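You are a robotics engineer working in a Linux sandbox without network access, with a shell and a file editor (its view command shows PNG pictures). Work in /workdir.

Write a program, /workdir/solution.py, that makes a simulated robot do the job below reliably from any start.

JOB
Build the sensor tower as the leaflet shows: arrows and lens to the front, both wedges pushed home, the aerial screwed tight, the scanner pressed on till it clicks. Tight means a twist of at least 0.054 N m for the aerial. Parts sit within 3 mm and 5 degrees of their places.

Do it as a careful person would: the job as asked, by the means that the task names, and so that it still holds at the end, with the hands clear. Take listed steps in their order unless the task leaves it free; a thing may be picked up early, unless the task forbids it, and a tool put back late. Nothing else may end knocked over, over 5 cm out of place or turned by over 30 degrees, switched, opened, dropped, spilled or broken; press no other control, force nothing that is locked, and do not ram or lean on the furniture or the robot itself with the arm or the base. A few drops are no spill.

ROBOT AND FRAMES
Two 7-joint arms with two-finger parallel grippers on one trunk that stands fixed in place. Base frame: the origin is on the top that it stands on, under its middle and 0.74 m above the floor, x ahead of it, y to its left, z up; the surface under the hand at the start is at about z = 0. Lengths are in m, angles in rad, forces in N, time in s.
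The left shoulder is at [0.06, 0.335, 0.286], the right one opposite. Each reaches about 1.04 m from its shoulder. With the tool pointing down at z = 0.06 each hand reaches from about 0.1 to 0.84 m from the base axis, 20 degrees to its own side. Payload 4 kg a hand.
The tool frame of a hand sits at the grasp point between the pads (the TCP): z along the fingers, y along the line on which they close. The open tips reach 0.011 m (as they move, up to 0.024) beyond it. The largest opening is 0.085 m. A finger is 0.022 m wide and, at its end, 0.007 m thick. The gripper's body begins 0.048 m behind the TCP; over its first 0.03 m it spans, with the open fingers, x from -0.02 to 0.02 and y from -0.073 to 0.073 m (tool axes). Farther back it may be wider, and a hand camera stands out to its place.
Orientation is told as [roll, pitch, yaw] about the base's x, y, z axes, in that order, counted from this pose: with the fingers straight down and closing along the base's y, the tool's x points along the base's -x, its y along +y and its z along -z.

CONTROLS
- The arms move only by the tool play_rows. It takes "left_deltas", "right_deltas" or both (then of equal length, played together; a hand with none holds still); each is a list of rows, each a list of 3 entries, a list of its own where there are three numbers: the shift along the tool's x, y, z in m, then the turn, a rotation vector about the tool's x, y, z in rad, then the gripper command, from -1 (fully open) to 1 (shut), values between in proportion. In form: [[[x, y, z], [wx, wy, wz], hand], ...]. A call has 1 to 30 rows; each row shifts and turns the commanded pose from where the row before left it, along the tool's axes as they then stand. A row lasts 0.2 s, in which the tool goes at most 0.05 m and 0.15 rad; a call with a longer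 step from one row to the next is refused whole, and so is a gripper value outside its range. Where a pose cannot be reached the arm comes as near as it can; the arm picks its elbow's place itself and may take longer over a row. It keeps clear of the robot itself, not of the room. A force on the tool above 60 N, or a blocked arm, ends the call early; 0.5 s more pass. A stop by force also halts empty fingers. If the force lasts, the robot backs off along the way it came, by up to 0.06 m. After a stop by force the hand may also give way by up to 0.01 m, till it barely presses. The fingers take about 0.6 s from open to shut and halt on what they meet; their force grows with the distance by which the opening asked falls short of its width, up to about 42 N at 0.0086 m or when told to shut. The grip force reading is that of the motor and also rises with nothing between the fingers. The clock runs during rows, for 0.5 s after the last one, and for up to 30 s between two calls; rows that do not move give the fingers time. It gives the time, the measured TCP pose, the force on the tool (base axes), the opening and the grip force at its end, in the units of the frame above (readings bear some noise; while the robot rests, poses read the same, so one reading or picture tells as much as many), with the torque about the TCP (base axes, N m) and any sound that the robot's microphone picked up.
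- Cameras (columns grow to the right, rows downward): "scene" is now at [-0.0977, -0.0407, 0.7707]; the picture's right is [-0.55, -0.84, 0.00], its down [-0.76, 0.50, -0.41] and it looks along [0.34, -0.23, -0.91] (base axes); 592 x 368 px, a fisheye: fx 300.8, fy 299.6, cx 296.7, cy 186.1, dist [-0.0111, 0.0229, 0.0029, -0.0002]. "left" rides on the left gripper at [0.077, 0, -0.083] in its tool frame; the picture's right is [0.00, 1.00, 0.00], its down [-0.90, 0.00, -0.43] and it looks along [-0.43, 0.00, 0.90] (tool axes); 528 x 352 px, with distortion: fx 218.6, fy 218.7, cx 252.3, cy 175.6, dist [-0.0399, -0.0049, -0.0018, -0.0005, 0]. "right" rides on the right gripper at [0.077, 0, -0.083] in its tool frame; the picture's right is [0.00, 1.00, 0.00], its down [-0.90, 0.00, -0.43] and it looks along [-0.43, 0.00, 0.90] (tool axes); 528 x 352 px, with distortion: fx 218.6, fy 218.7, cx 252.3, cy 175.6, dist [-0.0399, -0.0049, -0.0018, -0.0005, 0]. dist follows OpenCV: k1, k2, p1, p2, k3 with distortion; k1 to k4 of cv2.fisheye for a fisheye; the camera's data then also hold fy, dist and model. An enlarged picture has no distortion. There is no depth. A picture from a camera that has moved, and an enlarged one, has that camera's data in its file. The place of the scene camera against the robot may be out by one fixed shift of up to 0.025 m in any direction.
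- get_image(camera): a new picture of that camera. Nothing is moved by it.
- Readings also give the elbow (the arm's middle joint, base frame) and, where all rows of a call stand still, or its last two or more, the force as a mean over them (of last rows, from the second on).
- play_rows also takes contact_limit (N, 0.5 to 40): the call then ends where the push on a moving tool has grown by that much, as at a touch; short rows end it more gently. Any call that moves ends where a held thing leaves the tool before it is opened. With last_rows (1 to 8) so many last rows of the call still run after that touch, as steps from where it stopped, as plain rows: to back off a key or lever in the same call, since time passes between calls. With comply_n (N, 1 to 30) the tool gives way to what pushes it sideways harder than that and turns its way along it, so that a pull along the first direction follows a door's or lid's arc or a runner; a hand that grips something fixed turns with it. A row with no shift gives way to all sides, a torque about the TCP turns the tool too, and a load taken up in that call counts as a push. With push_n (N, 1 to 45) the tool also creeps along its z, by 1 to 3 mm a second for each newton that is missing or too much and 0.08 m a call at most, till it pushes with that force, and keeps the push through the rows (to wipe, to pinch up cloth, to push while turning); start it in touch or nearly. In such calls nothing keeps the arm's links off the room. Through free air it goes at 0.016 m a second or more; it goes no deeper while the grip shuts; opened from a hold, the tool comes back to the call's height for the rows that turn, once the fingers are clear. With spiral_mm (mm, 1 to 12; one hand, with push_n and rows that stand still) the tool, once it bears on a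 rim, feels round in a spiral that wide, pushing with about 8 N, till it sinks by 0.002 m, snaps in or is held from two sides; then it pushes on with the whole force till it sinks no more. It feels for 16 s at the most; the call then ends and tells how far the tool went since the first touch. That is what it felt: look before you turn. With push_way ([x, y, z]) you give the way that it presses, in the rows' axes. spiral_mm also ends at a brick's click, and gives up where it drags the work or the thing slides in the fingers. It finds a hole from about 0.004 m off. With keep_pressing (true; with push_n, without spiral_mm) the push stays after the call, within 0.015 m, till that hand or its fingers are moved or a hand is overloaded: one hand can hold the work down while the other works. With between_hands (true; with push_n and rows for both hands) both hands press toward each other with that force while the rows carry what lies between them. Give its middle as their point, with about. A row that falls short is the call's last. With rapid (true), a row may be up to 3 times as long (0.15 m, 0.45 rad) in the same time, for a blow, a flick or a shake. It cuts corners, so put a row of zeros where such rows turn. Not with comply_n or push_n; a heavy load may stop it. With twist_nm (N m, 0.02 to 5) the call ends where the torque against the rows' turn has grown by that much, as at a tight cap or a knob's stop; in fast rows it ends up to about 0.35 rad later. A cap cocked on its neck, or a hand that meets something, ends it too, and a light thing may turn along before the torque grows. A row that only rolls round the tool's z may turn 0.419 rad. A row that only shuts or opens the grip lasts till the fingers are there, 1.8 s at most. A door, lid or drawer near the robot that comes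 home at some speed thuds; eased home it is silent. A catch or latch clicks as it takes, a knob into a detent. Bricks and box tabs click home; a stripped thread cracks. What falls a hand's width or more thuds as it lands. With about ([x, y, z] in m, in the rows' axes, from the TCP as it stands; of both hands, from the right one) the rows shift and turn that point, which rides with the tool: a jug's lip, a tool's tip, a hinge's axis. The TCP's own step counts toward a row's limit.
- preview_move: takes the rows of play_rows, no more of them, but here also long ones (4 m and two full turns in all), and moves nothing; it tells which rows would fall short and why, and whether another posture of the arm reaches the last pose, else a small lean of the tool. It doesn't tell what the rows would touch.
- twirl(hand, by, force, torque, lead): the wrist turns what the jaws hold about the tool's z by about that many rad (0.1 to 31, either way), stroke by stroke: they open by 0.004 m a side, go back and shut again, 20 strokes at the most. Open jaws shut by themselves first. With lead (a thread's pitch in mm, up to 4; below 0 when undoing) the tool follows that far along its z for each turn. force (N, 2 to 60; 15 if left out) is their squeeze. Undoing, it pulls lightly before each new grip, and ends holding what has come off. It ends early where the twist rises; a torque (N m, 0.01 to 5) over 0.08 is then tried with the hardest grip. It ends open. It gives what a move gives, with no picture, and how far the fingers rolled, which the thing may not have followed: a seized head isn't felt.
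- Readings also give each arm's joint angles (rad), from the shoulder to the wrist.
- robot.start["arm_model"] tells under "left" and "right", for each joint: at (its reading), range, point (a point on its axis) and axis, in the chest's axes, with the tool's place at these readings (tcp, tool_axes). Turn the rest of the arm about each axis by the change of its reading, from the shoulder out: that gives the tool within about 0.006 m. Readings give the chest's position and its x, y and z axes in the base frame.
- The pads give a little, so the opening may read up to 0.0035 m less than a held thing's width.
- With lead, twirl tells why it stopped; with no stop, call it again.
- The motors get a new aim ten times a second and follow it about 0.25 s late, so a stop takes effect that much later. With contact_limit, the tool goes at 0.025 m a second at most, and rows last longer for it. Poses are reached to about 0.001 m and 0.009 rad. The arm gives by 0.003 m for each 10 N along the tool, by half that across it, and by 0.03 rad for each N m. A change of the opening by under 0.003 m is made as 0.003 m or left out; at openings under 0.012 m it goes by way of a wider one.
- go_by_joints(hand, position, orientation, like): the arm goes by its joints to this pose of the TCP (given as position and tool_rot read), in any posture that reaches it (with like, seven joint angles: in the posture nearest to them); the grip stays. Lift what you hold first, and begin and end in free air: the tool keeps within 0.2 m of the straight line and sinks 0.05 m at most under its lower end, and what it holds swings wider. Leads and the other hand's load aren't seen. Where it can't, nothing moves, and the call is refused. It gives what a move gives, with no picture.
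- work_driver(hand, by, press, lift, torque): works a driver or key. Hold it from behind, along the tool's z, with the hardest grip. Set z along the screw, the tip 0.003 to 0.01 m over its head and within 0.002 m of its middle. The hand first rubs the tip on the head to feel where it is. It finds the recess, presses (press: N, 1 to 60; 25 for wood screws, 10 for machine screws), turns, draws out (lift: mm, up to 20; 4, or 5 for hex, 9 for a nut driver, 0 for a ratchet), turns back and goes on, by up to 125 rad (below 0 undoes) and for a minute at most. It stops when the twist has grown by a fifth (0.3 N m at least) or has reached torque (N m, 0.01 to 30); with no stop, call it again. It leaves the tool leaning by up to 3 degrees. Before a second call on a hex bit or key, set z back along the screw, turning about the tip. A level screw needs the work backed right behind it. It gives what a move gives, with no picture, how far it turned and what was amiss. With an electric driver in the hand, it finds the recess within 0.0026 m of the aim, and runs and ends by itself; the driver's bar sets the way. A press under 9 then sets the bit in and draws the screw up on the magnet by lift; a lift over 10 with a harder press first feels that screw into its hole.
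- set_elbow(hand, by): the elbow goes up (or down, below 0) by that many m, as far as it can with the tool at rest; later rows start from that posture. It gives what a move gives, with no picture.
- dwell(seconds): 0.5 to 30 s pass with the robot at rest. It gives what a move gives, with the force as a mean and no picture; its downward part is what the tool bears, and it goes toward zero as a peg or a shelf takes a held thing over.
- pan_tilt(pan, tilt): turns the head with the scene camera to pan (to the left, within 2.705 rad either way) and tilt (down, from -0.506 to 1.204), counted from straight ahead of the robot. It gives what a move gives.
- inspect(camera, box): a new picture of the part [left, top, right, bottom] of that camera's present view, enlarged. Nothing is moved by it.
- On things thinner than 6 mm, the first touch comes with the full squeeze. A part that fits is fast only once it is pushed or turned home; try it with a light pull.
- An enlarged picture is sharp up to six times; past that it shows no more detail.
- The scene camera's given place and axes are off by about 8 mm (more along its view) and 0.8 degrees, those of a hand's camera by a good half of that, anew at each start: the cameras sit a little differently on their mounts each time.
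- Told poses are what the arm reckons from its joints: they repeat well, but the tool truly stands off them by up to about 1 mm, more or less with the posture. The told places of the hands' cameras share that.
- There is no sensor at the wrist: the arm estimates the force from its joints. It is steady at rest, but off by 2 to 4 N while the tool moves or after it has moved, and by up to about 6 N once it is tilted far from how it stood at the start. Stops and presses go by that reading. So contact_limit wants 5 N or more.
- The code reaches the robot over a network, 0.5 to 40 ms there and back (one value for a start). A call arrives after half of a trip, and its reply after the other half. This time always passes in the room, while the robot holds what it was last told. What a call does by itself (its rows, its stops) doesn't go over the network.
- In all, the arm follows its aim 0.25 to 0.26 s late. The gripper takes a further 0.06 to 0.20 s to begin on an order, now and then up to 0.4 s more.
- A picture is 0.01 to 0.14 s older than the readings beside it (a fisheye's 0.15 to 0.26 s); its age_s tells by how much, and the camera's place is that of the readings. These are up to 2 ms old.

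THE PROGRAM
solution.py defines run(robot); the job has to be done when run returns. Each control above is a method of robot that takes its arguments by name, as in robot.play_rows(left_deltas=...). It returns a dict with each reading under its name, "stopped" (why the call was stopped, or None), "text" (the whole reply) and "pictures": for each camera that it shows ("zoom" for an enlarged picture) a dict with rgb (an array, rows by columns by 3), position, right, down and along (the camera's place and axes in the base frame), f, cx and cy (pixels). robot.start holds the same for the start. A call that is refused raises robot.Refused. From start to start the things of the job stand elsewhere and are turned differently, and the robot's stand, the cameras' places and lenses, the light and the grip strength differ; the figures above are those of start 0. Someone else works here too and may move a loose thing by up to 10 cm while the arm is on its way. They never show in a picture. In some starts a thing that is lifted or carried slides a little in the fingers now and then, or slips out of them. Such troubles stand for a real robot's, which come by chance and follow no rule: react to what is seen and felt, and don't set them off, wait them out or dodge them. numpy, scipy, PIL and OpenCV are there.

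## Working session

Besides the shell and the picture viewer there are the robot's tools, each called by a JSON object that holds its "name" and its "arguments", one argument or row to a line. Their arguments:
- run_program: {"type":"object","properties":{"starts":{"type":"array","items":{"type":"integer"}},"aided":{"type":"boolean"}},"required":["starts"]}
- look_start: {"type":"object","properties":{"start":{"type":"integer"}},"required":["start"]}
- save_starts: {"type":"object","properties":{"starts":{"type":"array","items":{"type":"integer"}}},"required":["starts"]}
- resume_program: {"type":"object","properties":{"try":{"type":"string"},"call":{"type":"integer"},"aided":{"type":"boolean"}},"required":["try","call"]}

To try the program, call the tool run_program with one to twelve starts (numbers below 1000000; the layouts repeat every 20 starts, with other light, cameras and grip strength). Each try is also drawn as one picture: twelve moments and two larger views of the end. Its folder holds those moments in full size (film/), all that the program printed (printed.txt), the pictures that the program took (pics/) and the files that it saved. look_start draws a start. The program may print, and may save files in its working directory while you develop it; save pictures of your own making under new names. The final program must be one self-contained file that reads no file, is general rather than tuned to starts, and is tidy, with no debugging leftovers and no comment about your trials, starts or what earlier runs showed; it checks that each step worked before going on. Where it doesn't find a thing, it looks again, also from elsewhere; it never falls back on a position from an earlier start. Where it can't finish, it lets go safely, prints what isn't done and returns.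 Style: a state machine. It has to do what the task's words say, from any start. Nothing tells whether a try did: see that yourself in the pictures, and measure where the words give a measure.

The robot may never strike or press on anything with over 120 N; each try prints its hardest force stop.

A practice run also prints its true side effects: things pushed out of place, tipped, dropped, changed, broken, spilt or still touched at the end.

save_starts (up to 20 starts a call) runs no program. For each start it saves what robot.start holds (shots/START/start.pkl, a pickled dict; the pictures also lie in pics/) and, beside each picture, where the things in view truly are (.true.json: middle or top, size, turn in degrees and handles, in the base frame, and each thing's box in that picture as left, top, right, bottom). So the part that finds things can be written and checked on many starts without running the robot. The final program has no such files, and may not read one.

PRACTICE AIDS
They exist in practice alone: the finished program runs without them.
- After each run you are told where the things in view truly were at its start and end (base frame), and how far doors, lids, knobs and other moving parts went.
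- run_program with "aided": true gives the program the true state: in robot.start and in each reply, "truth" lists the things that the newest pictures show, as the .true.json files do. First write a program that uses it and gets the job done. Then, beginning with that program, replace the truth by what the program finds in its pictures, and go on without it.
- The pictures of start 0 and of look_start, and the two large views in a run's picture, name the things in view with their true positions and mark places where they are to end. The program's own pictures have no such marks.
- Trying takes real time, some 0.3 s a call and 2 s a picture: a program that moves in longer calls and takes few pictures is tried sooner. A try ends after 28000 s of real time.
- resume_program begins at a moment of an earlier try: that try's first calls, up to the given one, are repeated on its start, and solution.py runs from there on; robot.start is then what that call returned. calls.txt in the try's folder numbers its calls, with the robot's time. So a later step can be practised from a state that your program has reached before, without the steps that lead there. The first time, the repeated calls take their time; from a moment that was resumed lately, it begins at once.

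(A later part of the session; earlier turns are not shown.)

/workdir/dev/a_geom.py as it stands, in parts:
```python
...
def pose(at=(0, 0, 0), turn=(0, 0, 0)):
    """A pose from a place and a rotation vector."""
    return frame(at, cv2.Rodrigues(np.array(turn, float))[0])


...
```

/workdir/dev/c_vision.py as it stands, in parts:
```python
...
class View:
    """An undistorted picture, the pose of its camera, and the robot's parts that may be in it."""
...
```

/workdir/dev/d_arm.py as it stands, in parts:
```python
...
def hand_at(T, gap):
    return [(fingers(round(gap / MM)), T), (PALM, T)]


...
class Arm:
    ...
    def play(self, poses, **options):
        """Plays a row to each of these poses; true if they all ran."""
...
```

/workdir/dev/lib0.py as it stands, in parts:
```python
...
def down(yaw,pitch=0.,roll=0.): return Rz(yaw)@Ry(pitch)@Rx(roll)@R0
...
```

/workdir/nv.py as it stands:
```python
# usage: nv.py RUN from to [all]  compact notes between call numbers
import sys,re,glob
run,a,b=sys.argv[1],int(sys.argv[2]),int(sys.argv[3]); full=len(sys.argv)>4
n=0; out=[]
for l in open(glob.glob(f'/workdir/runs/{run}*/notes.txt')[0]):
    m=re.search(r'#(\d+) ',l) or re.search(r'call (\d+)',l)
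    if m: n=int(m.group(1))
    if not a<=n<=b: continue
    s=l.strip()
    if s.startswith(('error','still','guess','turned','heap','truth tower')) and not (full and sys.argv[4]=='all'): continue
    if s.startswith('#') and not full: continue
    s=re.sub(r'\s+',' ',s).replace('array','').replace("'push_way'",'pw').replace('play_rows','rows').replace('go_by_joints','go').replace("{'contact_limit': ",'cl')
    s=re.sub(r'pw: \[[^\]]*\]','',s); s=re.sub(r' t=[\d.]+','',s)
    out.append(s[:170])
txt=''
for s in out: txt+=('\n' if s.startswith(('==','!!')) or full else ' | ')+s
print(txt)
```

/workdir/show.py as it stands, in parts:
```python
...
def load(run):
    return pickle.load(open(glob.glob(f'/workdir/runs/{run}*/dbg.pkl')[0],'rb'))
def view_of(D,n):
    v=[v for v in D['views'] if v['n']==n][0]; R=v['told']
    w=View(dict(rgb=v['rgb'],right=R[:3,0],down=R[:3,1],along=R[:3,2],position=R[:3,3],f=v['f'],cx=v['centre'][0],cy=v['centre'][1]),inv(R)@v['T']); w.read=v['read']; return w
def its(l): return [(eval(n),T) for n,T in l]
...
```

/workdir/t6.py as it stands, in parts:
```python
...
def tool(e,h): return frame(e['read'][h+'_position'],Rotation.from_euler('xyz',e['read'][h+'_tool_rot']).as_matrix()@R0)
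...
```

```bash
cd /workdir && python - <<'EOF'
import json,glob,numpy as np
from scipy.spatial.transform import Rotation as Ro
for f in sorted(glob.glob('runs/041_start205/pics/*_zoom.json')):
    k=int(f.split('/')[-1][:3])
    if 118<=k<=178:
        m=json.load(open(f)); print(k,m['position'],m['right'],np.round(m['along'],3),round(m['f']))
EOF
sed -n 1,140p dev/d_arm.py
```

```text
121 [0.3446, 0.4755, 0.2822] [0.9907, 0.1361, -0.0012] [ 0.058 -0.431 -0.9  ] 300
124 [0.3467, 0.4744, 0.212] [0.9909, 0.1351, -0.0022] [ 0.057 -0.432 -0.9  ] 175
131 [0.435, 0.1452, 0.2573] [0.1871, -0.9823, 0.0077] [-0.417 -0.087 -0.905] 250
132 [0.4355, 0.1456, 0.2568] [0.1874, -0.9823, 0.0077] [-0.424 -0.088 -0.902] 397
135 [0.4358, 0.1435, 0.2226] [0.1873, -0.9823, 0.0071] [-0.424 -0.087 -0.901] 250
136 [0.4359, 0.1434, 0.2224] [0.1874, -0.9823, 0.0073] [-0.424 -0.088 -0.901] 342
140 [0.4511, 0.1465, 0.2071] [0.1828, -0.9829, 0.0177] [-0.559 -0.119 -0.82 ] 246
141 [0.4511, 0.1465, 0.2071] [0.1827, -0.983, 0.0176] [-0.559 -0.119 -0.82 ] 305
143 [0.4512, 0.1463, 0.207] [0.1826, -0.9831, 0.017] [-0.559 -0.118 -0.821] 247
144 [0.4513, 0.1462, 0.2071] [0.1826, -0.983, 0.0177] [-0.558 -0.118 -0.821] 305
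148 [0.4535, 0.1463, 0.2041] [0.1579, -0.9872, 0.0212] [-0.564 -0.108 -0.819] 247
149 [0.4535, 0.1464, 0.2041] [0.1578, -0.9872, 0.0212] [-0.564 -0.108 -0.819] 298
152 [0.4505, 0.1457, 0.2049] [0.1872, -0.9823, 0.0114] [-0.557 -0.116 -0.822] 247
153 [0.4507, 0.1457, 0.2049] [0.1872, -0.9823, 0.0118] [-0.557 -0.116 -0.822] 297
155 [0.451, 0.1453, 0.2047] [0.1872, -0.9823, 0.0101] [-0.558 -0.115 -0.822] 247
156 [0.4512, 0.1453, 0.2047] [0.1872, -0.9823, 0.0106] [-0.557 -0.115 -0.823] 298
159 [0.4521, 0.144, 0.2051] [0.1804, -0.9836, 0.005] [-0.558 -0.106 -0.823] 247
160 [0.4521, 0.144, 0.2051] [0.1803, -0.9836, 0.0051] [-0.557 -0.106 -0.823] 298
163 [0.4523, 0.1439, 0.2047] [0.1814, -0.9834, 0.0079] [-0.558 -0.11  -0.823] 247
164 [0.4523, 0.1439, 0.2047] [0.1815, -0.9834, 0.008] [-0.557 -0.11  -0.823] 297
167 [0.4503, 0.144, 0.2053] [0.1733, -0.9848, 0.0149] [-0.556 -0.11  -0.824] 247
168 [0.4503, 0.1441, 0.2053] [0.1736, -0.9848, 0.0151] [-0.556 -0.111 -0.824] 297
170 [0.4505, 0.143, 0.2047] [0.167, -0.9859, 0.0144] [-0.56  -0.107 -0.822] 253
171 [0.4505, 0.143, 0.2047] [0.1669, -0.9859, 0.0143] [-0.56  -0.107 -0.822] 294
174 [0.4505, 0.1437, 0.2047] [0.1695, -0.9854, 0.0175] [-0.562 -0.111 -0.82 ] 246
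175 [0.4506, 0.1438, 0.2047] [0.1696, -0.9854, 0.018] [-0.561 -0.112 -0.82 ] 295
178 [0.45, 0.1434, 0.2046] [0.17, -0.9853, 0.0165] [-0.559 -0.11  -0.822] 246


# ---------------------------------------------------------------- the robot

FOOT = Shape(Prism("grey", disc(53), 0, 45))
COLUMN = Shape(*FOOT.prisms, block(-70, 72, -23, 23, 45, 112),
               Prism("grey", [(12, 110), (-40, 110), (-200, 720), (-150, 720)], -23, 23, "y"))
STANDS = Shape(*(prism for y in (-330, 330)  # with the margin that the robot keeps from itself
                 for prism in (Prism("grey", disc(60, 60, y), 0, 230), block(0, 120, y - 75, y + 75, 230, 345))))


def hand_at(T, gap):
    return [(fingers(round(gap / MM)), T), (PALM, T)]


class Chain:
    """The kinematics of one arm, for many postures at once."""

    UPPER, FORE, WRIST = 0.4208, 0.3143, 0.3095
    MARGINS = np.array([0.1, 0.1, 0.1, 0.04, 0.1, 0.08, 0.2])

    def __init__(self, model, chest):
        self.zero, self.limits = np.array(model["at"]), np.array(model["range"]).T
        self.points, self.axes = apply(chest, model["point"]), unit(np.array(model["axis"]) @ chest[:3, :3].T)
        self.tool = chest @ frame(model["tcp"], Rotation.from_matrix(np.array(model["tool_axes"]).T).as_matrix())

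    def forward(self, q):
        """The tool's poses, and a point on each joint's axis with that axis."""
        R, t = np.tile(np.eye(3), (len(q), 1, 1)), np.zeros((len(q), 3))
        points, axes = [], []
        for point, axis, angle in zip(self.points, self.axes, (q - self.zero).T):
            points.append(R @ point + t)
            axes.append(R @ axis)
            R = R @ Rotation.from_rotvec(angle[:, None] * axis).as_matrix()
            t = points[-1] - R @ point
        T = np.tile(HERE, (len(q), 1, 1))
        T[:, :3, :3], T[:, :3, 3] = R, t
        return T @ self.tool, np.stack(points, 1), np.stack(axes, 1)

    def inverse(self, goals, swivel=0.0):
        """Elbow-up postures for these poses with the upper arm rolled by `swivel`, and which are reached."""
        goals = np.array(goals)
        wrist = goals[:, :3, 3] - self.WRIST * goals[:, :3, 2] - self.points[1]
        span = np.clip(np.linalg.norm(wrist, axis=1), 0.15, 0.73)
        q = np.zeros((len(goals), 7))
        q[:, 0] = np.arctan2(wrist[:, 1], wrist[:, 0]) * self.axes[0, 2]
        q[:, 1] = (np.arctan2(np.hypot(wrist[:, 0], wrist[:, 1]), wrist[:, 2])
                   - np.arccos((self.UPPER ** 2 + span ** 2 - self.FORE ** 2) / (2 * self.UPPER * span)))
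        q[:, 2] = swivel
        q[:, 3] = np.arccos((span ** 2 - self.UPPER ** 2 - self.FORE ** 2) / (2 * self.UPPER * self.FORE))
        q[:, 5] = math.pi - q[:, 1] - q[:, 3]
        T, _, axes = self.forward(q)
        q[:, 6] = np.arctan2((np.cross(T[:, :3, 0], goals[:, :3, 0]) * axes[:, 6]).sum(1),
                             (T[:, :3, 0] * goals[:, :3, 0]).sum(1))
        free = [0, 1, 3, 4, 5, 6]
        for _ in range(14):
            T, points, axes = self.forward(q)
            twist = Rotation.from_matrix(goals[:, :3, :3] @ T[:, :3, :3].transpose(0, 2, 1)).as_rotvec()
            error = np.c_[goals[:, :3, 3] - T[:, :3, 3], 0.3 * twist]
            if np.abs(error).max() < 1e-4:
                break
            J = np.concatenate([np.cross(axes, T[:, None, :3, 3] - points), 0.3 * axes], axis=2)[:, free]
            step = np.linalg.solve(J @ J.transpose(0, 2, 1) + 1e-5 * np.eye(6), J @ error[..., None])[..., 0]
            q[:, free] += step * np.minimum(1, 0.5 / (np.abs(step).max(1, keepdims=True) + 1e-9))
        q = wrap(q)
        inside = np.all((q > self.limits[0] + self.MARGINS) & (q < self.limits[1] - self.MARGINS), axis=1)
        return q, inside & (np.abs(error).max(1) < 1e-3)

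    def links(self, q):
        """Balls round the upper arm and the forearm."""
        points = self.forward(q)[1]
        centres = np.vstack([np.linspace(points[:, a], points[:, b], 8)[2 if a == 1 else 1:].reshape(-1, 3)
                             for a, b in ((1, 3), (3, 5))])
        return np.c_[centres, np.full(len(centres), 0.06)]


class Arm:
    """One arm with its gripper and camera. `aim` is the pose that it was last told to take."""

    SWIVELS = (0.0, 0.5, -0.5)
    PARKED = np.array([0.0, -0.45, 0.0, 1.65, 0.0, 0.65, 0.0])

    def __init__(self, link, name):
        self.link, self.name = link, name
        start = link.robot.start
        self.chain = Chain(start["arm_model"][name], frame(start["chest position"], np.array(start["chest axes"]).T))
        self.aim, self.lens, self.mount = self.T, inv(self.T) @ View(start["pictures"][name]).told, HERE
        self.grip = 1 - 2 * min(self.gap / FULL_GAP, 1)

    def reading(self, key):
        return np.array(self.link.reply[f"{self.name}_{key}"])

    @property
    def T(self):
        axes = Rotation.from_euler("xyz", self.reading("tool_rot")).as_matrix()
        return frame(self.reading("position"), axes) @ DOWN

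    @property
    def q(self):
        return self.reading("joint angles")

    @property
    def gap(self):
        return float(self.reading("finger_gap"))

    def play(self, poses, **options):
        """Plays a row to each of these poses; true if they all ran."""
        for first in range(0, len(poses), 30):
            path = [self.aim, *poses[first:first + 30]]
            rows = [[*offset(A, B).reshape(2, 3).tolist(), self.grip] for A, B in zip(path, path[1:])]
            reply = self.link.call("play_rows", **{self.name + "_deltas": rows}, **options)
            self.aim = self.T if "push_n" in options else path[-1]
            if reply["stopped"]:
                passed = [T for A, B in zip(path, path[1:]) for T in line(A, B, 0.3 * MM)]
                self.aim = min(passed, key=lambda T: np.linalg.norm((T - self.T)[:3, 3]))
                if apart(self.aim, self.T)[0] > 0.002:
                    self.aim = self.T
                return False
            note("      error", O6(self.aim, self.T))  #DBG
        return True

    def glide(self, *legs, **options):
        """Goes in straight lines; each leg is a pose and the step to take towards it in a row."""
        poses = [self.aim]
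        for goal, step in legs:
            poses += line(poses[-1], goal, step)[1:]
        return self.play(poses[1:], **options)

    def stand(self, rows, **options):
        return self.play([self.aim] * rows, **options)

    def set_gap(self, gap):
        self.grip = float(1 - 2 * min(gap / FULL_GAP, 1))
        self.stand(1)

    def swing(self, q):
        """Goes by the joints to this posture; true if it got there."""
        goal = self.chain.forward(q[None])[0][0]
        angles = Rotation.from_matrix((goal @ DOWN)[:3, :3]).as_euler("xyz")
        reply = self.link.call("go_by_joints", hand=self.name, position=goal[:3, 3].tolist(),
```

{"name": "resume_program", "arguments": {
  "try": "041_start205",
  "call": 127,
  "aided": true
}}

```text
start 205: the program ran to its end; ended at 233 s after 1 calls; force stops 0; side effects: tw wall b is still touched; picture: runs/044_start205/film.png
truly, at the start (base frame, m): tower base middle [0.368, 0.085, 0.011], turned -80.0 degrees; gyro module middle [0.178, -0.062, 0.011], turned 19.0 degrees; tabbed side wall middle [0.308, 0.393, 0.07], turned -83.0 degrees; tabbed side wall middle [0.357, 0.399, 0.07], turned -83.0 degrees; notched front panel middle [0.208, 0.38, 0.047], turned -83.0 degrees; windowed rear panel middle [0.258, 0.387, 0.047], turned -83.0 degrees; camera middle [0.169, 0.043, 0.015], turned -140.0 degrees; roof plate middle [0.371, -0.127, 0.012], turned -84.0 degrees; wedge middle [0.238, -0.235, 0.013], turned -88.0 degrees; wedge middle [0.485, -0.197, 0.013], turned -65.0 degrees; laser scanner middle [0.2, 0.211, 0.024], turned -80.0 degrees; aerial middle [0.344, 0.305, 0.055], turned -83.0 degrees; leaflet middle [0.584, 0.095, 0.133], turned -90.0 degrees; panel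 holder middle [0.285, 0.375, 0.017], turned -83.0 degrees
truly, at the end (base frame, m): tower base middle [0.368, 0.083, 0.011], turned -80.0 degrees; gyro module middle [0.369, 0.084, 0.028], turned -80.0 degrees; tabbed side wall middle [0.308, 0.393, 0.07], turned -83.0 degrees; tabbed side wall middle [0.358, 0.127, 0.077], turned -169.0 degrees; notched front panel middle [0.208, 0.38, 0.047], turned -83.0 degrees; windowed rear panel middle [0.258, 0.387, 0.047], turned -83.0 degrees; camera middle [0.169, 0.043, 0.015], turned -140.0 degrees; roof plate middle [0.371, -0.127, 0.012], turned -84.0 degrees; wedge middle [0.238, -0.235, 0.013], turned -88.0 degrees; wedge middle [0.485, -0.197, 0.013], turned -65.0 degrees; laser scanner middle [0.2, 0.211, 0.024], turned -80.0 degrees; aerial middle [0.344, 0.305, 0.055], turned -83.0 degrees; leaflet middle [0.584, 0.095, 0.133], turned -90.0 degrees; panel holder middle [0.285, 0.375, 0.017], turned -83.0 degrees
left_position [0.3633, 0.1287, 0.1351]
left_tool_rot [0.009, -0.159, -2.955]
left_ft_force [0.5, 0.1, -0.8]
left_moment [-0.04, 0.11, -0.06]
left_finger_gap 0.0128
right_position [0.4676, -0.329, 0.693]
right_finger_gap 0.0519
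{'name': 'tower base', 'centre': [0.368, 0.083, 0.011], 'size': [0.19, 0.17, 0.022], 'yaw': -80.0, 'tilt': 0, 'foot_top_z': [0.0, 0.022]}
{'name': 'gyro module', 'centre': [0.369, 0.084, 0.028], 'size': [0.044, 0.03, 0.022], 'yaw': -80.0, 'tilt': 0, 'foot_top_z': [0.017, 0.039]}
{'name': 'tabbed side wall', 'centre': [0.308, 0.393, 0.07], 'size': [0.128, 0.013, 0.117], 'yaw': -83.0, 'tilt': 0, 'foot_top_z': [0.012, 0.129]}
{'name': 'tabbed side wall', 'centre': [0.358, 0.127, 0.077], 'size': [0.128, 0.013, 0.117], 'yaw': -169.0, 'tilt': 7, 'foot_top_z': [0.011, 0.142]}
```

```bash
cd /workdir && python - <<'EOF'
import cv2,numpy as np
ims=[]
for k in (131,135,140):
    im=cv2.imread(f'runs/041_start205/pics/{k}_zoom.png'); print(im.shape)
    h,w=im.shape[:2]; c=im[:, w//2-90:w//2+90]; ims.append(cv2.resize(np.clip(c*1.6,0,255).astype(np.uint8),(180*5//2,int(900)),interpolation=cv2.INTER_CUBIC))
cv2.imwrite('m.png',np.hstack(ims))
EOF
ls *.py; grep -n "trace_held" -A14 dev/dbg.py | head -40
```

```text
(354, 528, 3)
(354, 528, 3)
(354, 528, 3)
audit.py
build.py
bx.py
e.py
ed.py
mont.py
nv.py
off.py
sheet.py
show.py
solution.py
t1.py
t10.py
t11.py
t12.py
t13.py
t2.py
t20.py
t21.py
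t22.py
t23.py
t24.py
t25.py
t26.py
t27.py
t28.py
t3.py
t30.py
t31.py
t32.py
t33.py
t34.py
t35.py
t36.py
t37.py
t38.py
t39.py
t4.py
t40.py
t41.py
t42.py
t43.py
t44.py
t45.py
t46.py
t47.py
t48.py
t49.py
t5.py
t50.py
t51.py
t52.py
t53.py
t6.py
t7.py
t8.py
t9.py
tab.py
th.py
tv.py
unused.py
118:def trace_held(view, arm, part, hold, touch, hiders):
119-    _HELD.append(dict(n=view.number, name=part.name, tool=view.tool, gap=arm.gap, hold=hold, touch=touch, hiders=[(name_of(s), T) for s, T in hiders + view.robot]))
120-def trace_trouble(job, trouble):
121-    if not isinstance(trouble, Trouble):
122-        import traceback; note(traceback.format_exc())
123-    try:
124-        t = job.link.robot.start.get('truth') is not None and job.link.robot.get_image(camera='scene')['truth']
125-        if t:
126-            _CALLS[0] += 1
127-            for x in (t['things'] if isinstance(t, dict) else t):
128-                if job.part is None or job.part.name.split()[-1] in x['name'] or 'base' in x['name']: note('      truth', x['name'], x['centre'], x['yaw'], x['tilt'], x['foot_top_z'])
129-    except Exception as e: note('truth failed', e)
130-RESUME = None
131-_run = run
132-def run(robot):
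```

View /workdir/m.png

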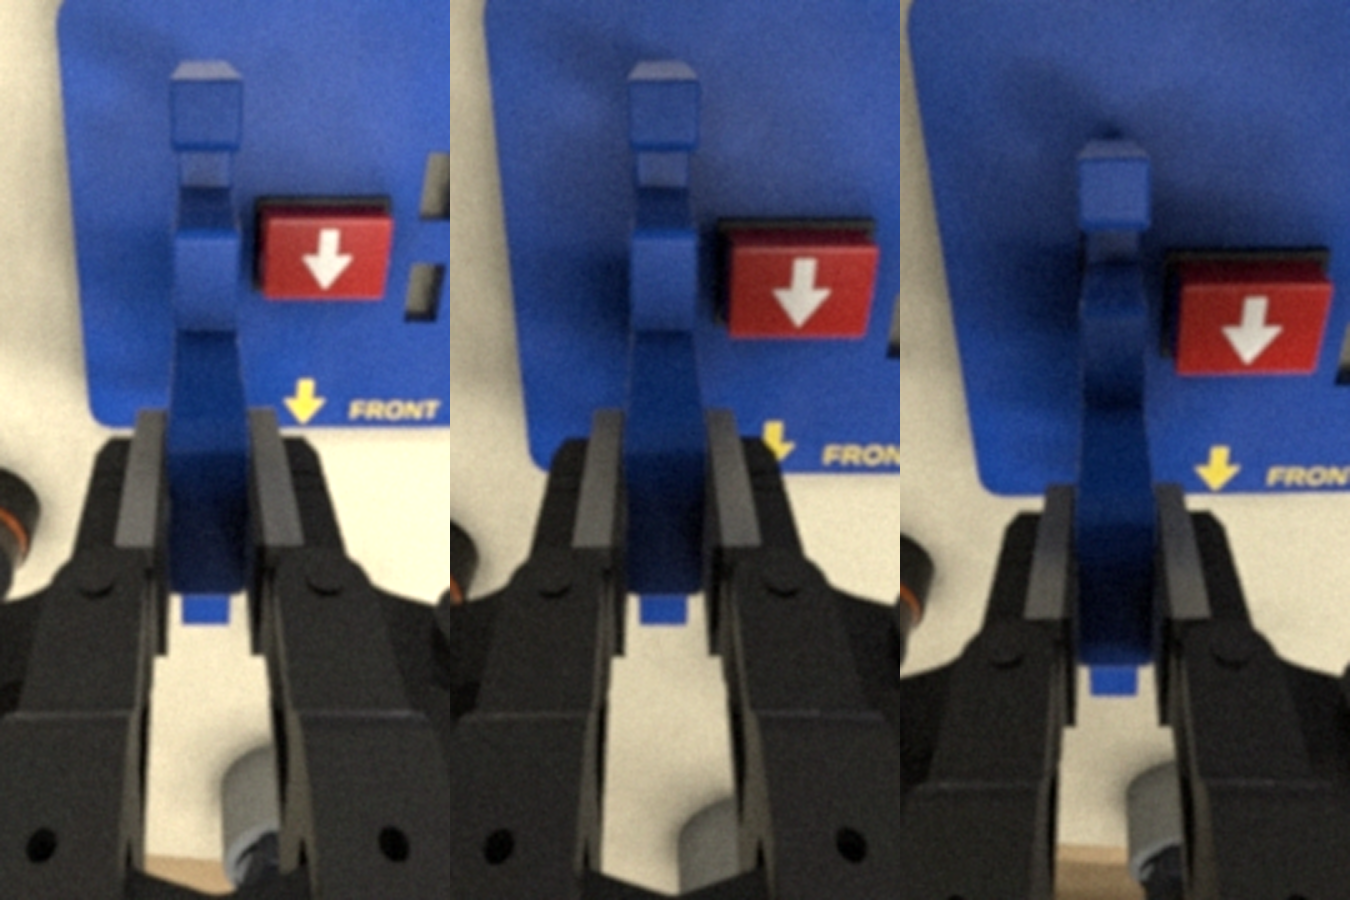

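```bash
cd /workdir && cat th.py | head -50; cat off.py | head -40; sed -n 140,200p dev/d_arm.py; python nv.py 042_start205 105 135 full | cut -c1-150 | grep -v error | head -50
```

```text
exec(open('/workdir/show.py').read().replace("__name__=='__main__'","0"))
def cases(run):
    D=load(run); out=[]; last=None
    for line_ in open(glob.glob(f'/workdir/runs/{run}*/notes.txt')[0]):
        if line_.startswith('== grasp'): last=None
        if ' view ' in line_: n=int(line_.split()[0][1:])
        if line_.startswith('   held'):
            f=[f for f in D['fits'] if f['n']==n][0]
            if last is None: last=its(f['items'])[0]
            hid=its(f['hiders']); hid=hid+[(PALM,f['start'])]
            out.append((n,view_of(D,n),last[0],last[1],f['start'],hid))
    return out
# offline helper: rebuild a Job at a `choose` snapshot
exec(open('/workdir/show.py').read().split("if __name__")[0])
class FakeRobot:
    class Refused(Exception): pass
def job_at(D, calls, read=None):
    r=FakeRobot(); r.start=D['start']; job=Job(r)
    s=[s for s in D['states'] if s['calls']==calls][-1]
    vars(job.world).update(s['world']); vars(job.sight).update(s['sight'])
    for p,d in zip(job.world.parts,s['parts']): vars(p).update(d)
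    for a,d in zip(job.arms,s['arms']): vars(a).update(d)
    job.arm={a.name:a for a in job.arms}.get(s['arm'])
    v=[v for v in D['views'] if v['n']<=(read or calls)][-1]; job.link.reply=v['read']
    return job
        reply = self.link.call("go_by_joints", hand=self.name, position=goal[:3, 3].tolist(),
                               orientation=angles.tolist(), like=q.tolist())
        self.aim = self.T if reply["stopped"] else goal
        return not reply["stopped"]

    def look(self, points=None):
        """A picture from the hand, enlarged on these points, and the tool's pose in it."""
        view = self.link.enlarge(self.name, self.T @ self.lens @ self.mount, self.mount, points)
        view.tool = view.told @ inv(self.lens)
        view.robot = [*hand_at(view.tool, self.gap), (STANDS, HERE)]
        return view


class Link:
    """The calls to the robot, with its last readings, and whether a click has been heard."""

    def __init__(self, robot):
        self.robot, self.reply, self.clicked = robot, robot.start, False
        self.lenses = {name: (p["f"], np.array([p["cx"], p["cy"]]), np.array(p["rgb"].shape[1::-1]))
                       for name, p in robot.start["pictures"].items()}

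    def call(self, control, **arguments):
        self.reply = getattr(self.robot, control)(**arguments)
        self.clicked |= any(word in str(self.reply.get("heard")) for word in ("snap", "click"))
        trace_call(self, control, arguments)  #DBG
        return self.reply

    def enlarge(self, camera, T, mount, points):
        """An undistorted picture round these points from the camera at T; with none, of all that it sees."""
        f, centre, size = self.lenses[camera]
        middle, half = size / 2, size / 2
        if points is not None:
            local = apply(inv(T), points)
            uv = local[:, :2] / np.maximum(local[:, 2:], 0.02)
            if camera == "scene":
                radius = np.linalg.norm(uv, axis=1, keepdims=True) + 1e-9
                uv *= np.arctan(radius) / radius
            uv = np.clip(centre + f * uv, 0, size)
            middle = (uv.max(0) + uv.min(0)) / 2
            shape = np.ones(2) if camera == "scene" else size / size[1]
            half = np.minimum(shape * max(28, (np.ptp(uv, axis=0) / shape).max() / 2 + 6), size / 2)
            middle = np.clip(middle, half, size - half)
        box = np.r_[middle - half, middle + half].round().astype(int).tolist()
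        reply = self.robot.inspect(camera=camera, box=box)
        view = View(reply["pictures"]["zoom"], mount)
        trace_view(self, camera, view, reply)  #DBG
        return view

#105 rows left 14 cl15} p=[357.1 397.5 184.5] F=[-0.4, 1.1, 0.0] gap=0.0128 gf=28.1
== carry left wall call 105
#106 go left p=[372.9 121.2 266.2] F=[0.7, 0.5, -0.9] gap=0.0128 gf=27.9
#107 go left p=[359.8 130.2 174. ] F=[1.3, -0.6, -0.8] gap=0.0128 gf=28.0
== lower left wall call 107
#108 view left f=250
held 0.7 [ 0.12 -0.64 0.06 0.05 0.05 -0.14]
#109 view left f=395
tower 0.95 [ 1.16 0.24 0.01 0.12 0.05 -0.07]
#110 rows left 1 p=[359.9 128.9 174.1] F=[0.8, 0.5, -1.6] gap=0.0128 gf=27.5
#111 rows left 7 cl7} p=[359.5 128.1 139.9] F=[-0.3, 0.4, -0.8] gap=0.0128 gf=27.6
#112 view left f=251
held 0.69 [ 0.11 -0.12 0.02 -0.28 0.07 -0. ]
#113 view left f=340
tower 0.91 [-0.07 0.05 0.13 0.03 -0.03 -0. ]
#114 rows left 1 p=[359.7 128. 140.3] F=[-0.4, 0.2, -0.9] gap=0.0128 gf=27.8
== sink left wall call 114
#115 rows left 19 cl8} p=[359.9 128.9 133.2] F=[-0.5, 0.5, -0.3] gap=0.0128 gf=27.4 ['stopped in row 12 (left hand): the force on the tool changed by 
advanced 10.2 [-0.03 -0.49 10.2 -0.08 -0.03 -0.03]
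#116 view left f=250
held 0.73 [ 0.11 0.11 0.02 0.23 0.06 -0.06]
#117 view left f=330
tower 0.93 [-0.36 -0.07 0.12 -0. -0.02 -0.01]
#118 rows left 3 {'push_n': 10, } p=[359.7 128.6 129.9] F=[0.4, 0.4, -1.5] gap=0.0128 gf=27.7
pressed 6.8 [-0.06 -0.22 6.77 -0.33 0.03 -0.08]
#119 view left f=251
held 0.76 [ 0.09 -0.17 -0.02 -0.06 0.05 0.01]
#120 view left f=324
tower 0.93 [0.6 0.37 0.07 0.01 0.01 0.04]
#121 rows left 5 {'push_n': 10, , 'spiral_mm': 3} p=[357.5 127.2 122. ] F=[3.2, -1.5, 6.4] gap=0.0128 gf=28.1 ['the left tool went since the first tou
pressed -1.2 [ 2.07 1.58 -1.2 0.48 0.3 0.39]
== release left wall call 121
#122 rows left 1 p=[357.4 127.2 121.9] F=[0.9, 0.5, -0.2] gap=0.0205 gf=0.0
#123 rows left 15 cl12} p=[355.2 129.6 189.4] F=[0.7, 0.7, -1.9] gap=0.0205 gf=0.0
== verify left wall call 123
#124 view left f=334
tower 0.9 [ 3.14 -0.99 -0.55 0. 0.12 0.5 ]
sits left wall 1.87 [ 0.04 0.52 0.66 0.33 0.33 -0.19]
== choose left wall call 124
== approach right wall call 124
#125 rows left 1 p=[355.1 129.6 189.1] F=[0.6, 0.7, -1.8] gap=0.0284 gf=0.0
#126 go left p=[361.5 277. 197.4] F=[0.4, 0.8, -0.8] gap=0.0284 gf=0.1
#127 go left p=[306.9 392.4 199.8] F=[-0.1, 0.8, 0.1] gap=0.0284 gf=0.0
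#128 view left f=302
holder 1.66 [-0.27 0.06 0.59 0.02 0.13 0.02]
loose 1.97 [ 0.31 -0.08 0.13 -0.02 0.06 0.1 ] [307.3 391.7 12.1 -0. 0.1 -82.2]
== grasp right wall call 128
#129 rows left 1 p=[307.2 391.9 199.7] F=[-0.6, 0.6, -0.5] gap=0.0284 gf=0.1
#130 rows left 18 cl7} p=[307.4 391.2 129.7] F=[0.6, 1.0, 0.3] gap=0.0284 gf=0.0
```

```bash
cd /workdir && sed -n '/def edges(self, items, hiders/,/^class Heap/p' dev/c_vision.py
```

```text
    def edges(self, items, hiders=(), spacing=6):
        """Points on the edges that show, the ways out of the things there, and which are on a silhouette."""
        found, hiders = [], [*hiders, *self.robot]
        for k, (shape, T) in enumerate(items):
            eye = apply(inv(T), self.eye)
            point, run, out, rim = shape.outline(spacing * self.scale(apply(T, shape.middle)), eye)
            point, run, out = apply(T, point), run @ T[:3, :3].T, out @ T[:3, :3].T
            sight = unit(self.eye - point)
            good = self.shows(point) & (np.abs((run * sight).sum(1)) < 0.96)
            good[good] = ~hidden((point + MM * sight)[good], self.eye, [*items[:k], *items[k + 1:], *hiders])
            found.append((point[good], run[good], out[good], rim[good]))
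        return [np.concatenate(column) for column in zip(*found)]

    def steps(self, uv, normal, reach):
        """The places and weights of the four clearest steps of colour across each of these pixels."""
        across = np.arange(-reach - 3, reach + 4, 1.0)
        profile = 0
        for aside in (-3, -1.5, 0, 1.5, 3):
            at = np.float32((uv + aside * normal[:, ::-1] * (1, -1))[:, None] + across[:, None] * normal[:, None])
            profile += cv2.remap(self.rgb, at[..., 0], at[..., 1], cv2.INTER_LINEAR, None, cv2.BORDER_REPLICATE) / 5
        slope = ndimage.gaussian_filter1d(profile, 1.0, axis=1, order=1)
        level = ndimage.gaussian_filter1d(profile, 2.0, axis=1)
        hue = np.cross(slope, unit(level + 10))
        size = np.sqrt((slope ** 2).sum(2) + 3 * (hue ** 2).sum(2))
        a, b, c = size[:, 2:-4], size[:, 3:-3], size[:, 4:-2]
        contrast = b / (level[:, 3:-3].mean(2) + 30)
        weight = np.where((b > a) & (b >= c), contrast ** 2 / (contrast ** 2 + 0.04 ** 2), 0)
        at = across[3:-3] + np.clip(0.5 * (a - c) / (a - 2 * b + c - 1e-9), -0.5, 0.5)
        best = np.argsort(-weight, axis=1)[:, :4]
        return np.take_along_axis(at, best, 1), np.take_along_axis(weight, best, 1)

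    def pulls(self, items, T, span, hiders):
        """For each point on the edges of the items in the frame T: how it moves across its edge as the frame
        moves, the steps of colour near it, and whether it is on a silhouette."""
        point, run, _, rim = self.edges(placed(items, T), hiders)
        if len(point) < 4:
            return np.zeros((0, 6)), np.zeros((0, 4)), np.zeros((0, 4)), np.zeros(0)
        uv, local = self.project(point), self.local(point)
        normal = unit(self.project(point + 1e-4 * run) - uv)[:, ::-1] * (1, -1)
        pull = np.c_[normal, -(normal * local[:, :2]).sum(1) / local[:, 2]] * self.f / local[:, 2:]
        pull = pull @ self.T[:3, :3].T @ T[:3, :3]
        return np.c_[pull, np.cross(apply(inv(T), point), pull)], *self.steps(uv, normal, span), rim

    def probes(self, items, hiders=()):
        """Groups of (colour, points, weight): the faces that show, and a band round the first item."""
        points, colours, hiders = [], [], [*hiders, *self.robot]
        for k, (shape, T) in enumerate(items):
            point, normal, colour = shape.skin
            eye = apply(inv(T), self.eye)
            good = (normal * unit(eye - point)).sum(1) > 0.25
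            good &= (colour != "grey") | (normal @ T[2, :3] > 0.7)
            point, colour = (point + 0.02 * MM * normal)[good], colour[good]
            good = ~shape.blocks(point, eye)
            good &= ~hidden(apply(T, point), self.eye, [*items[:k], *items[k + 1:], *hiders])
            points.append(apply(T, point[good]))
            colours.append(colour[good])
        points, colours = np.vstack(points), np.concatenate(colours)
        shape, T = items[0]
        groups = [(name, points[colours == name], 1.0 if name == shape.colour else 0.25)
                  for name in np.unique(colours) if np.sum(colours == name) >= 3]
        eye = apply(inv(T), self.eye)
        point, _, out, rim = shape.outline(shape.radius / 6, eye)
        band = (point + out * (2 * MM + shape.radius / 25))[rim]
        beyond = band + unit(band - eye) * 2 * shape.radius
        band = apply(T, band[~shape.blocks(beyond, eye)])
        return groups + [(shape.colour, band[~hidden(band, self.eye, [*items[1:], *hiders])], -0.7)]

    def rate(self, groups, shifts, mask=None):
        """How well the colours suit the probes, from -1 to 1, at each of these shifts."""
        total = np.zeros(len(shifts))
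        for name, points, weight in groups:
            points = points[::1 + len(points) // 120]
            if len(points):
                uv = np.float32(self.project(points + shifts[:, None]))
                found = self.colour(name) if mask is None else np.where(mask, np.float32(0), self.colour(name))
                total += weight * cv2.remap(found, uv[..., 0], uv[..., 1], cv2.INTER_LINEAR).mean(1)
        return total / sum(abs(weight) for _, _, weight in groups)

    def likeness(self, items, hiders=(), band=True):
        """How well the picture's colours suit the items where they stand, from -1 to 1."""
        groups = [(name, points[self.shows(points)], weight) for name, points, weight in self.probes(items, hiders)]
        groups = [group for group in groups if len(group[1]) >= 3 and (band or group[2] > 0)]
        return self.rate(groups, np.zeros((1, 3)))[0] if any(group[2] > 0 for group in groups) else 0.0

    def guesses(self, items, yaws, allowed, mask):
        """The best scores and poses of the items, standing on the table where that is allowed, by colour alone."""
        shape = items[0][0]
        marked = np.uint8((self.colour(shape.colour) > 0) & ~mask)
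        marked = cv2.morphologyEx(marked, cv2.MORPH_OPEN, np.ones((3, 3), np.uint8))
        pitch = min(max(2.5 * MM, shape.radius / 12), 8 * MM)
        spots = self.cast(np.argwhere(marked)[:, ::-1], shape.middle[2])[:, :2]
        spots = np.unique(np.round(spots[allowed(spots)] / pitch), axis=0)
        rated = []
        for group in patches(spots, int(shape.radius / 2 / pitch), (0.25 * shape.radius / pitch) ** 2):
            shifts = np.c_[(group - group.mean(0)) * pitch, np.zeros(len(group))]
            for yaw in yaws:
                T = flat(*group.mean(0) * pitch, 0, yaw * DEG) @ shift(*-shape.middle[:2])
                score = self.rate(self.probes(placed(items, T)), shifts, mask)
                rated.append((score.max(), shift(*shifts[score.argmax()]) @ T))
        return distinct(rated, 4, 0.1, shape.radius / 2, 25 * DEG)


def distinct(rated, count, least, distance, angle):
    """The best of these pairs of a score and a pose, each this far from the others."""
    chosen = []
    for score, T in sorted(rated, key=lambda pair: -pair[0]):
        if len(chosen) < count and score > least:
            if all(np.any(np.array(apart(T, B)) > (distance, angle)) for _, B in chosen):
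                chosen.append((score, T))
    return chosen


def fit(views, items, start, slack, reach, hiders=()):
    """Moves the items' common frame from `start` till their edges lie on those of the pictures.
    `slack` is how far it may be off in each of its six ways; `reach` how far off an edge is looked for."""
    T, slack = start, np.array(slack)
    pixels = max(4.0, reach / views[0].scale(apply(start @ items[0][1], items[0][0].middle)))
    for span in np.geomspace(pixels, 3, 2 + int(math.log2(pixels / 3))).round():
        J, at, strength, rim = map(np.concatenate, zip(*(view.pulls(items, T, span, hiders) for view in views)))
        if len(J) < 8:
            return Fit(start, np.zeros((6, 6)), 0.0)
        prior, step = np.diag(slack ** -2.0), np.zeros(6)
        for spread in np.geomspace(span / 2, max(0.7, span / 6), 10):
            share = strength * np.exp(-0.5 * ((at - (J @ step)[:, None]) / spread) ** 2)
            total = share.sum(1)
            trust = 0.3 * total / (total + 0.3) * strength.max(1) / spread ** 2
            weight = J.T @ (J * trust[:, None])
            wish = J.T @ (trust * (share * at).sum(1) / (total + 1e-9))
            step = np.linalg.solve(weight + prior, wish - prior @ offset(start, T))
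        T = moved(T, step)
    support = np.average(np.minimum(total / 0.4, 1), weights=(0.3 + rim) * np.linalg.norm(J * slack, axis=1))
    return Fit(T, weight, support)


def strongest(fits):
    return max(fits, key=lambda each: each.support)


def patches(cells, margin, least):
    """Splits grid cells into connected patches, each grown by a margin; small ones are left out."""
    if not len(cells):
        return []
    corner = cells.min(0) - margin - 1
    cells = np.int32(cells - corner)
    grid = np.zeros(cells.max(0) + margin + 2, bool)
    grid[tuple(cells.T)] = True
    labels, count = ndimage.label(ndimage.binary_dilation(grid, iterations=margin))
    sizes = ndimage.sum_labels(grid, labels, range(1, count + 1))
    found = [np.argwhere(labels == k + 1) + corner for k in np.argsort(-sizes)[:8] if sizes[k] >= least]
    return [patch[::1 + len(patch) // 4000] for patch in found]


class Heap:
```

```bash
cd /workdir && cat > t60.py <<'EOF'
exec(open('off.py').read())
import json
D=load('042_start205'); print(D.keys())
H=[h for h in D['held'] if h['n']==108][0]; v0=view_of(D,108)
mount=inv(v0.told)@v0.T; lens=inv(H['tool'])@v0.told
def pic(k):
    m=json.load(open(f'runs/041_start205/pics/{k}_zoom.json')); m['rgb']=cv2.imread(f'runs/041_start205/pics/{k}_zoom.png')[...,::-1]
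    v=View(m,mount); v.tool=v.told@inv(lens); v.robot=hand_at(v.tool,H['gap']); return v
hold=H['hold']; touch=H['touch']; hiders=its([h for h in H['hiders'] if h[0] in globals()])
for k in (131,135,140,143):
    view=pic(k); down=-view.tool[2,:3]
    pivot=view.tool@pose(touch,(0,math.atan2(down[0],down[2]),0)); items=[(WALL,inv(pivot)@view.tool@hold)]
    def attempt(fall,pitch,play):
        slack=np.array([play[0],1.5,play[1],0.7,play[2],0.4]); start=pivot@pose((0,0,fall*MM),(0,pitch*DEG,0))
        near=fit([view],items,start,slack*np.repeat([MM,DEG],3),0.003,hiders)
        return fit([view],items,near.T,np.array([30,10,30,0.1,30,1])*1e-7,MM,hiders)
    kept=attempt(0,0,(.15,.15,.15)); print(k,'kept',round(kept.support,2),O6(pivot,kept.T))
    F=sorted([attempt(f,0,(.3,2,.15)) for f in range(-3,19,3)],key=lambda f:-f.support)
    for f in F[:2]: print('   slid',round(f.support,2),O6(pivot,f.T))
    F=sorted([attempt(f,p,(.3+abs(p)/20,3,5)) for f in (0,5,10) for p in range(-28,29,7)],key=lambda f:-f.support)
    for f in F[:5]: print('   turn',round(f.support,2),O6(pivot,f.T))
EOF
python t60.py
```

```text
dict_keys(['views', 'fits', 'states', 'held', 'hunts', 'start'])
131 kept 0.66 [ 0.04 -0.56  0.04  0.13  0.02 -0.14]
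   slid 0.68 [ 0.23 -0.58  0.63  0.13 -0.01 -0.14]
   slid 0.67 [ 0.24 -0.59  0.43  0.12 -0.   -0.14]
   turn 0.74 [-0.25 -0.57  0.19 -0.3   6.09 -0.14]
   turn 0.74 [-0.91 -0.58 -0.27 -0.18  9.77 -0.02]
   turn 0.71 [-1.11 -0.55 -0.63 -0.14 12.64  0.03]
   turn 0.7 [ 0.2  -0.56  0.68  0.06  1.36 -0.11]
   turn 0.69 [-0.45 -0.51  1.23 -0.24  5.71 -0.16]
135 kept 0.63 [ 0.03 -0.72  0.04 -0.09  0.02 -0.11]
   slid 0.63 [ 0.1  -0.69  0.43 -0.07  0.   -0.1 ]
   slid 0.62 [ 0.1  -0.69  0.59 -0.07 -0.01 -0.1 ]
   turn 0.74 [-0.8  -0.8  -0.28  0.51  9.68 -0.12]
   turn 0.72 [-0.16 -0.79  0.05  0.34  6.22 -0.13]
   turn 0.68 [ 0.21 -0.7   0.67 -0.17  1.44 -0.1 ]
   turn 0.67 [-0.51 -0.62  1.6   0.57  5.79 -0.16]
   turn 0.66 [-0.39 -0.67  1.34  0.47  5.67 -0.15]
140 kept 0.67 [ 0.07 -0.69  0.07  0.08  0.03 -0.11]
   slid 0.7 [ 0.05 -0.67  0.6   0.1  -0.01 -0.1 ]
   slid 0.7 [ 0.09 -0.68  0.49  0.09 -0.01 -0.1 ]
   turn 0.79 [-0.82 -0.76 -0.23  0.1   8.89 -0.07]
   turn 0.79 [-0.2  -0.74  0.51  0.05  5.45 -0.11]
   turn 0.76 [-0.15 -0.55  4.83  0.26  2.85 -0.13]
   turn 0.72 [ 0.01 -0.7   0.13  0.04  1.01 -0.12]
   turn 0.71 [-0.83 -0.52  3.89  0.47 10.39 -0.3 ]
143 kept 0.71 [ 0.09 -0.76  0.07 -0.06  0.04 -0.16]
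   slid 0.74 [ 0.1  -0.74  0.59 -0.07 -0.01 -0.14]
   slid 0.74 [ 0.17 -0.75  0.46 -0.07 -0.   -0.14]
   turn 0.84 [-0.5  -0.8   0.12 -0.04  6.08 -0.12]
   turn 0.8 [-0.8  -0.8  -0.24  0.03  8.37 -0.03]
   turn 0.74 [ 0.09 -0.77  0.22 -0.08  1.   -0.17]
   turn 0.74 [-0.01 -0.6   4.64  0.1   0.59 -0.15]
   turn 0.74 [-1.01 -0.62  3.91  0.09  8.   -0.23]
```

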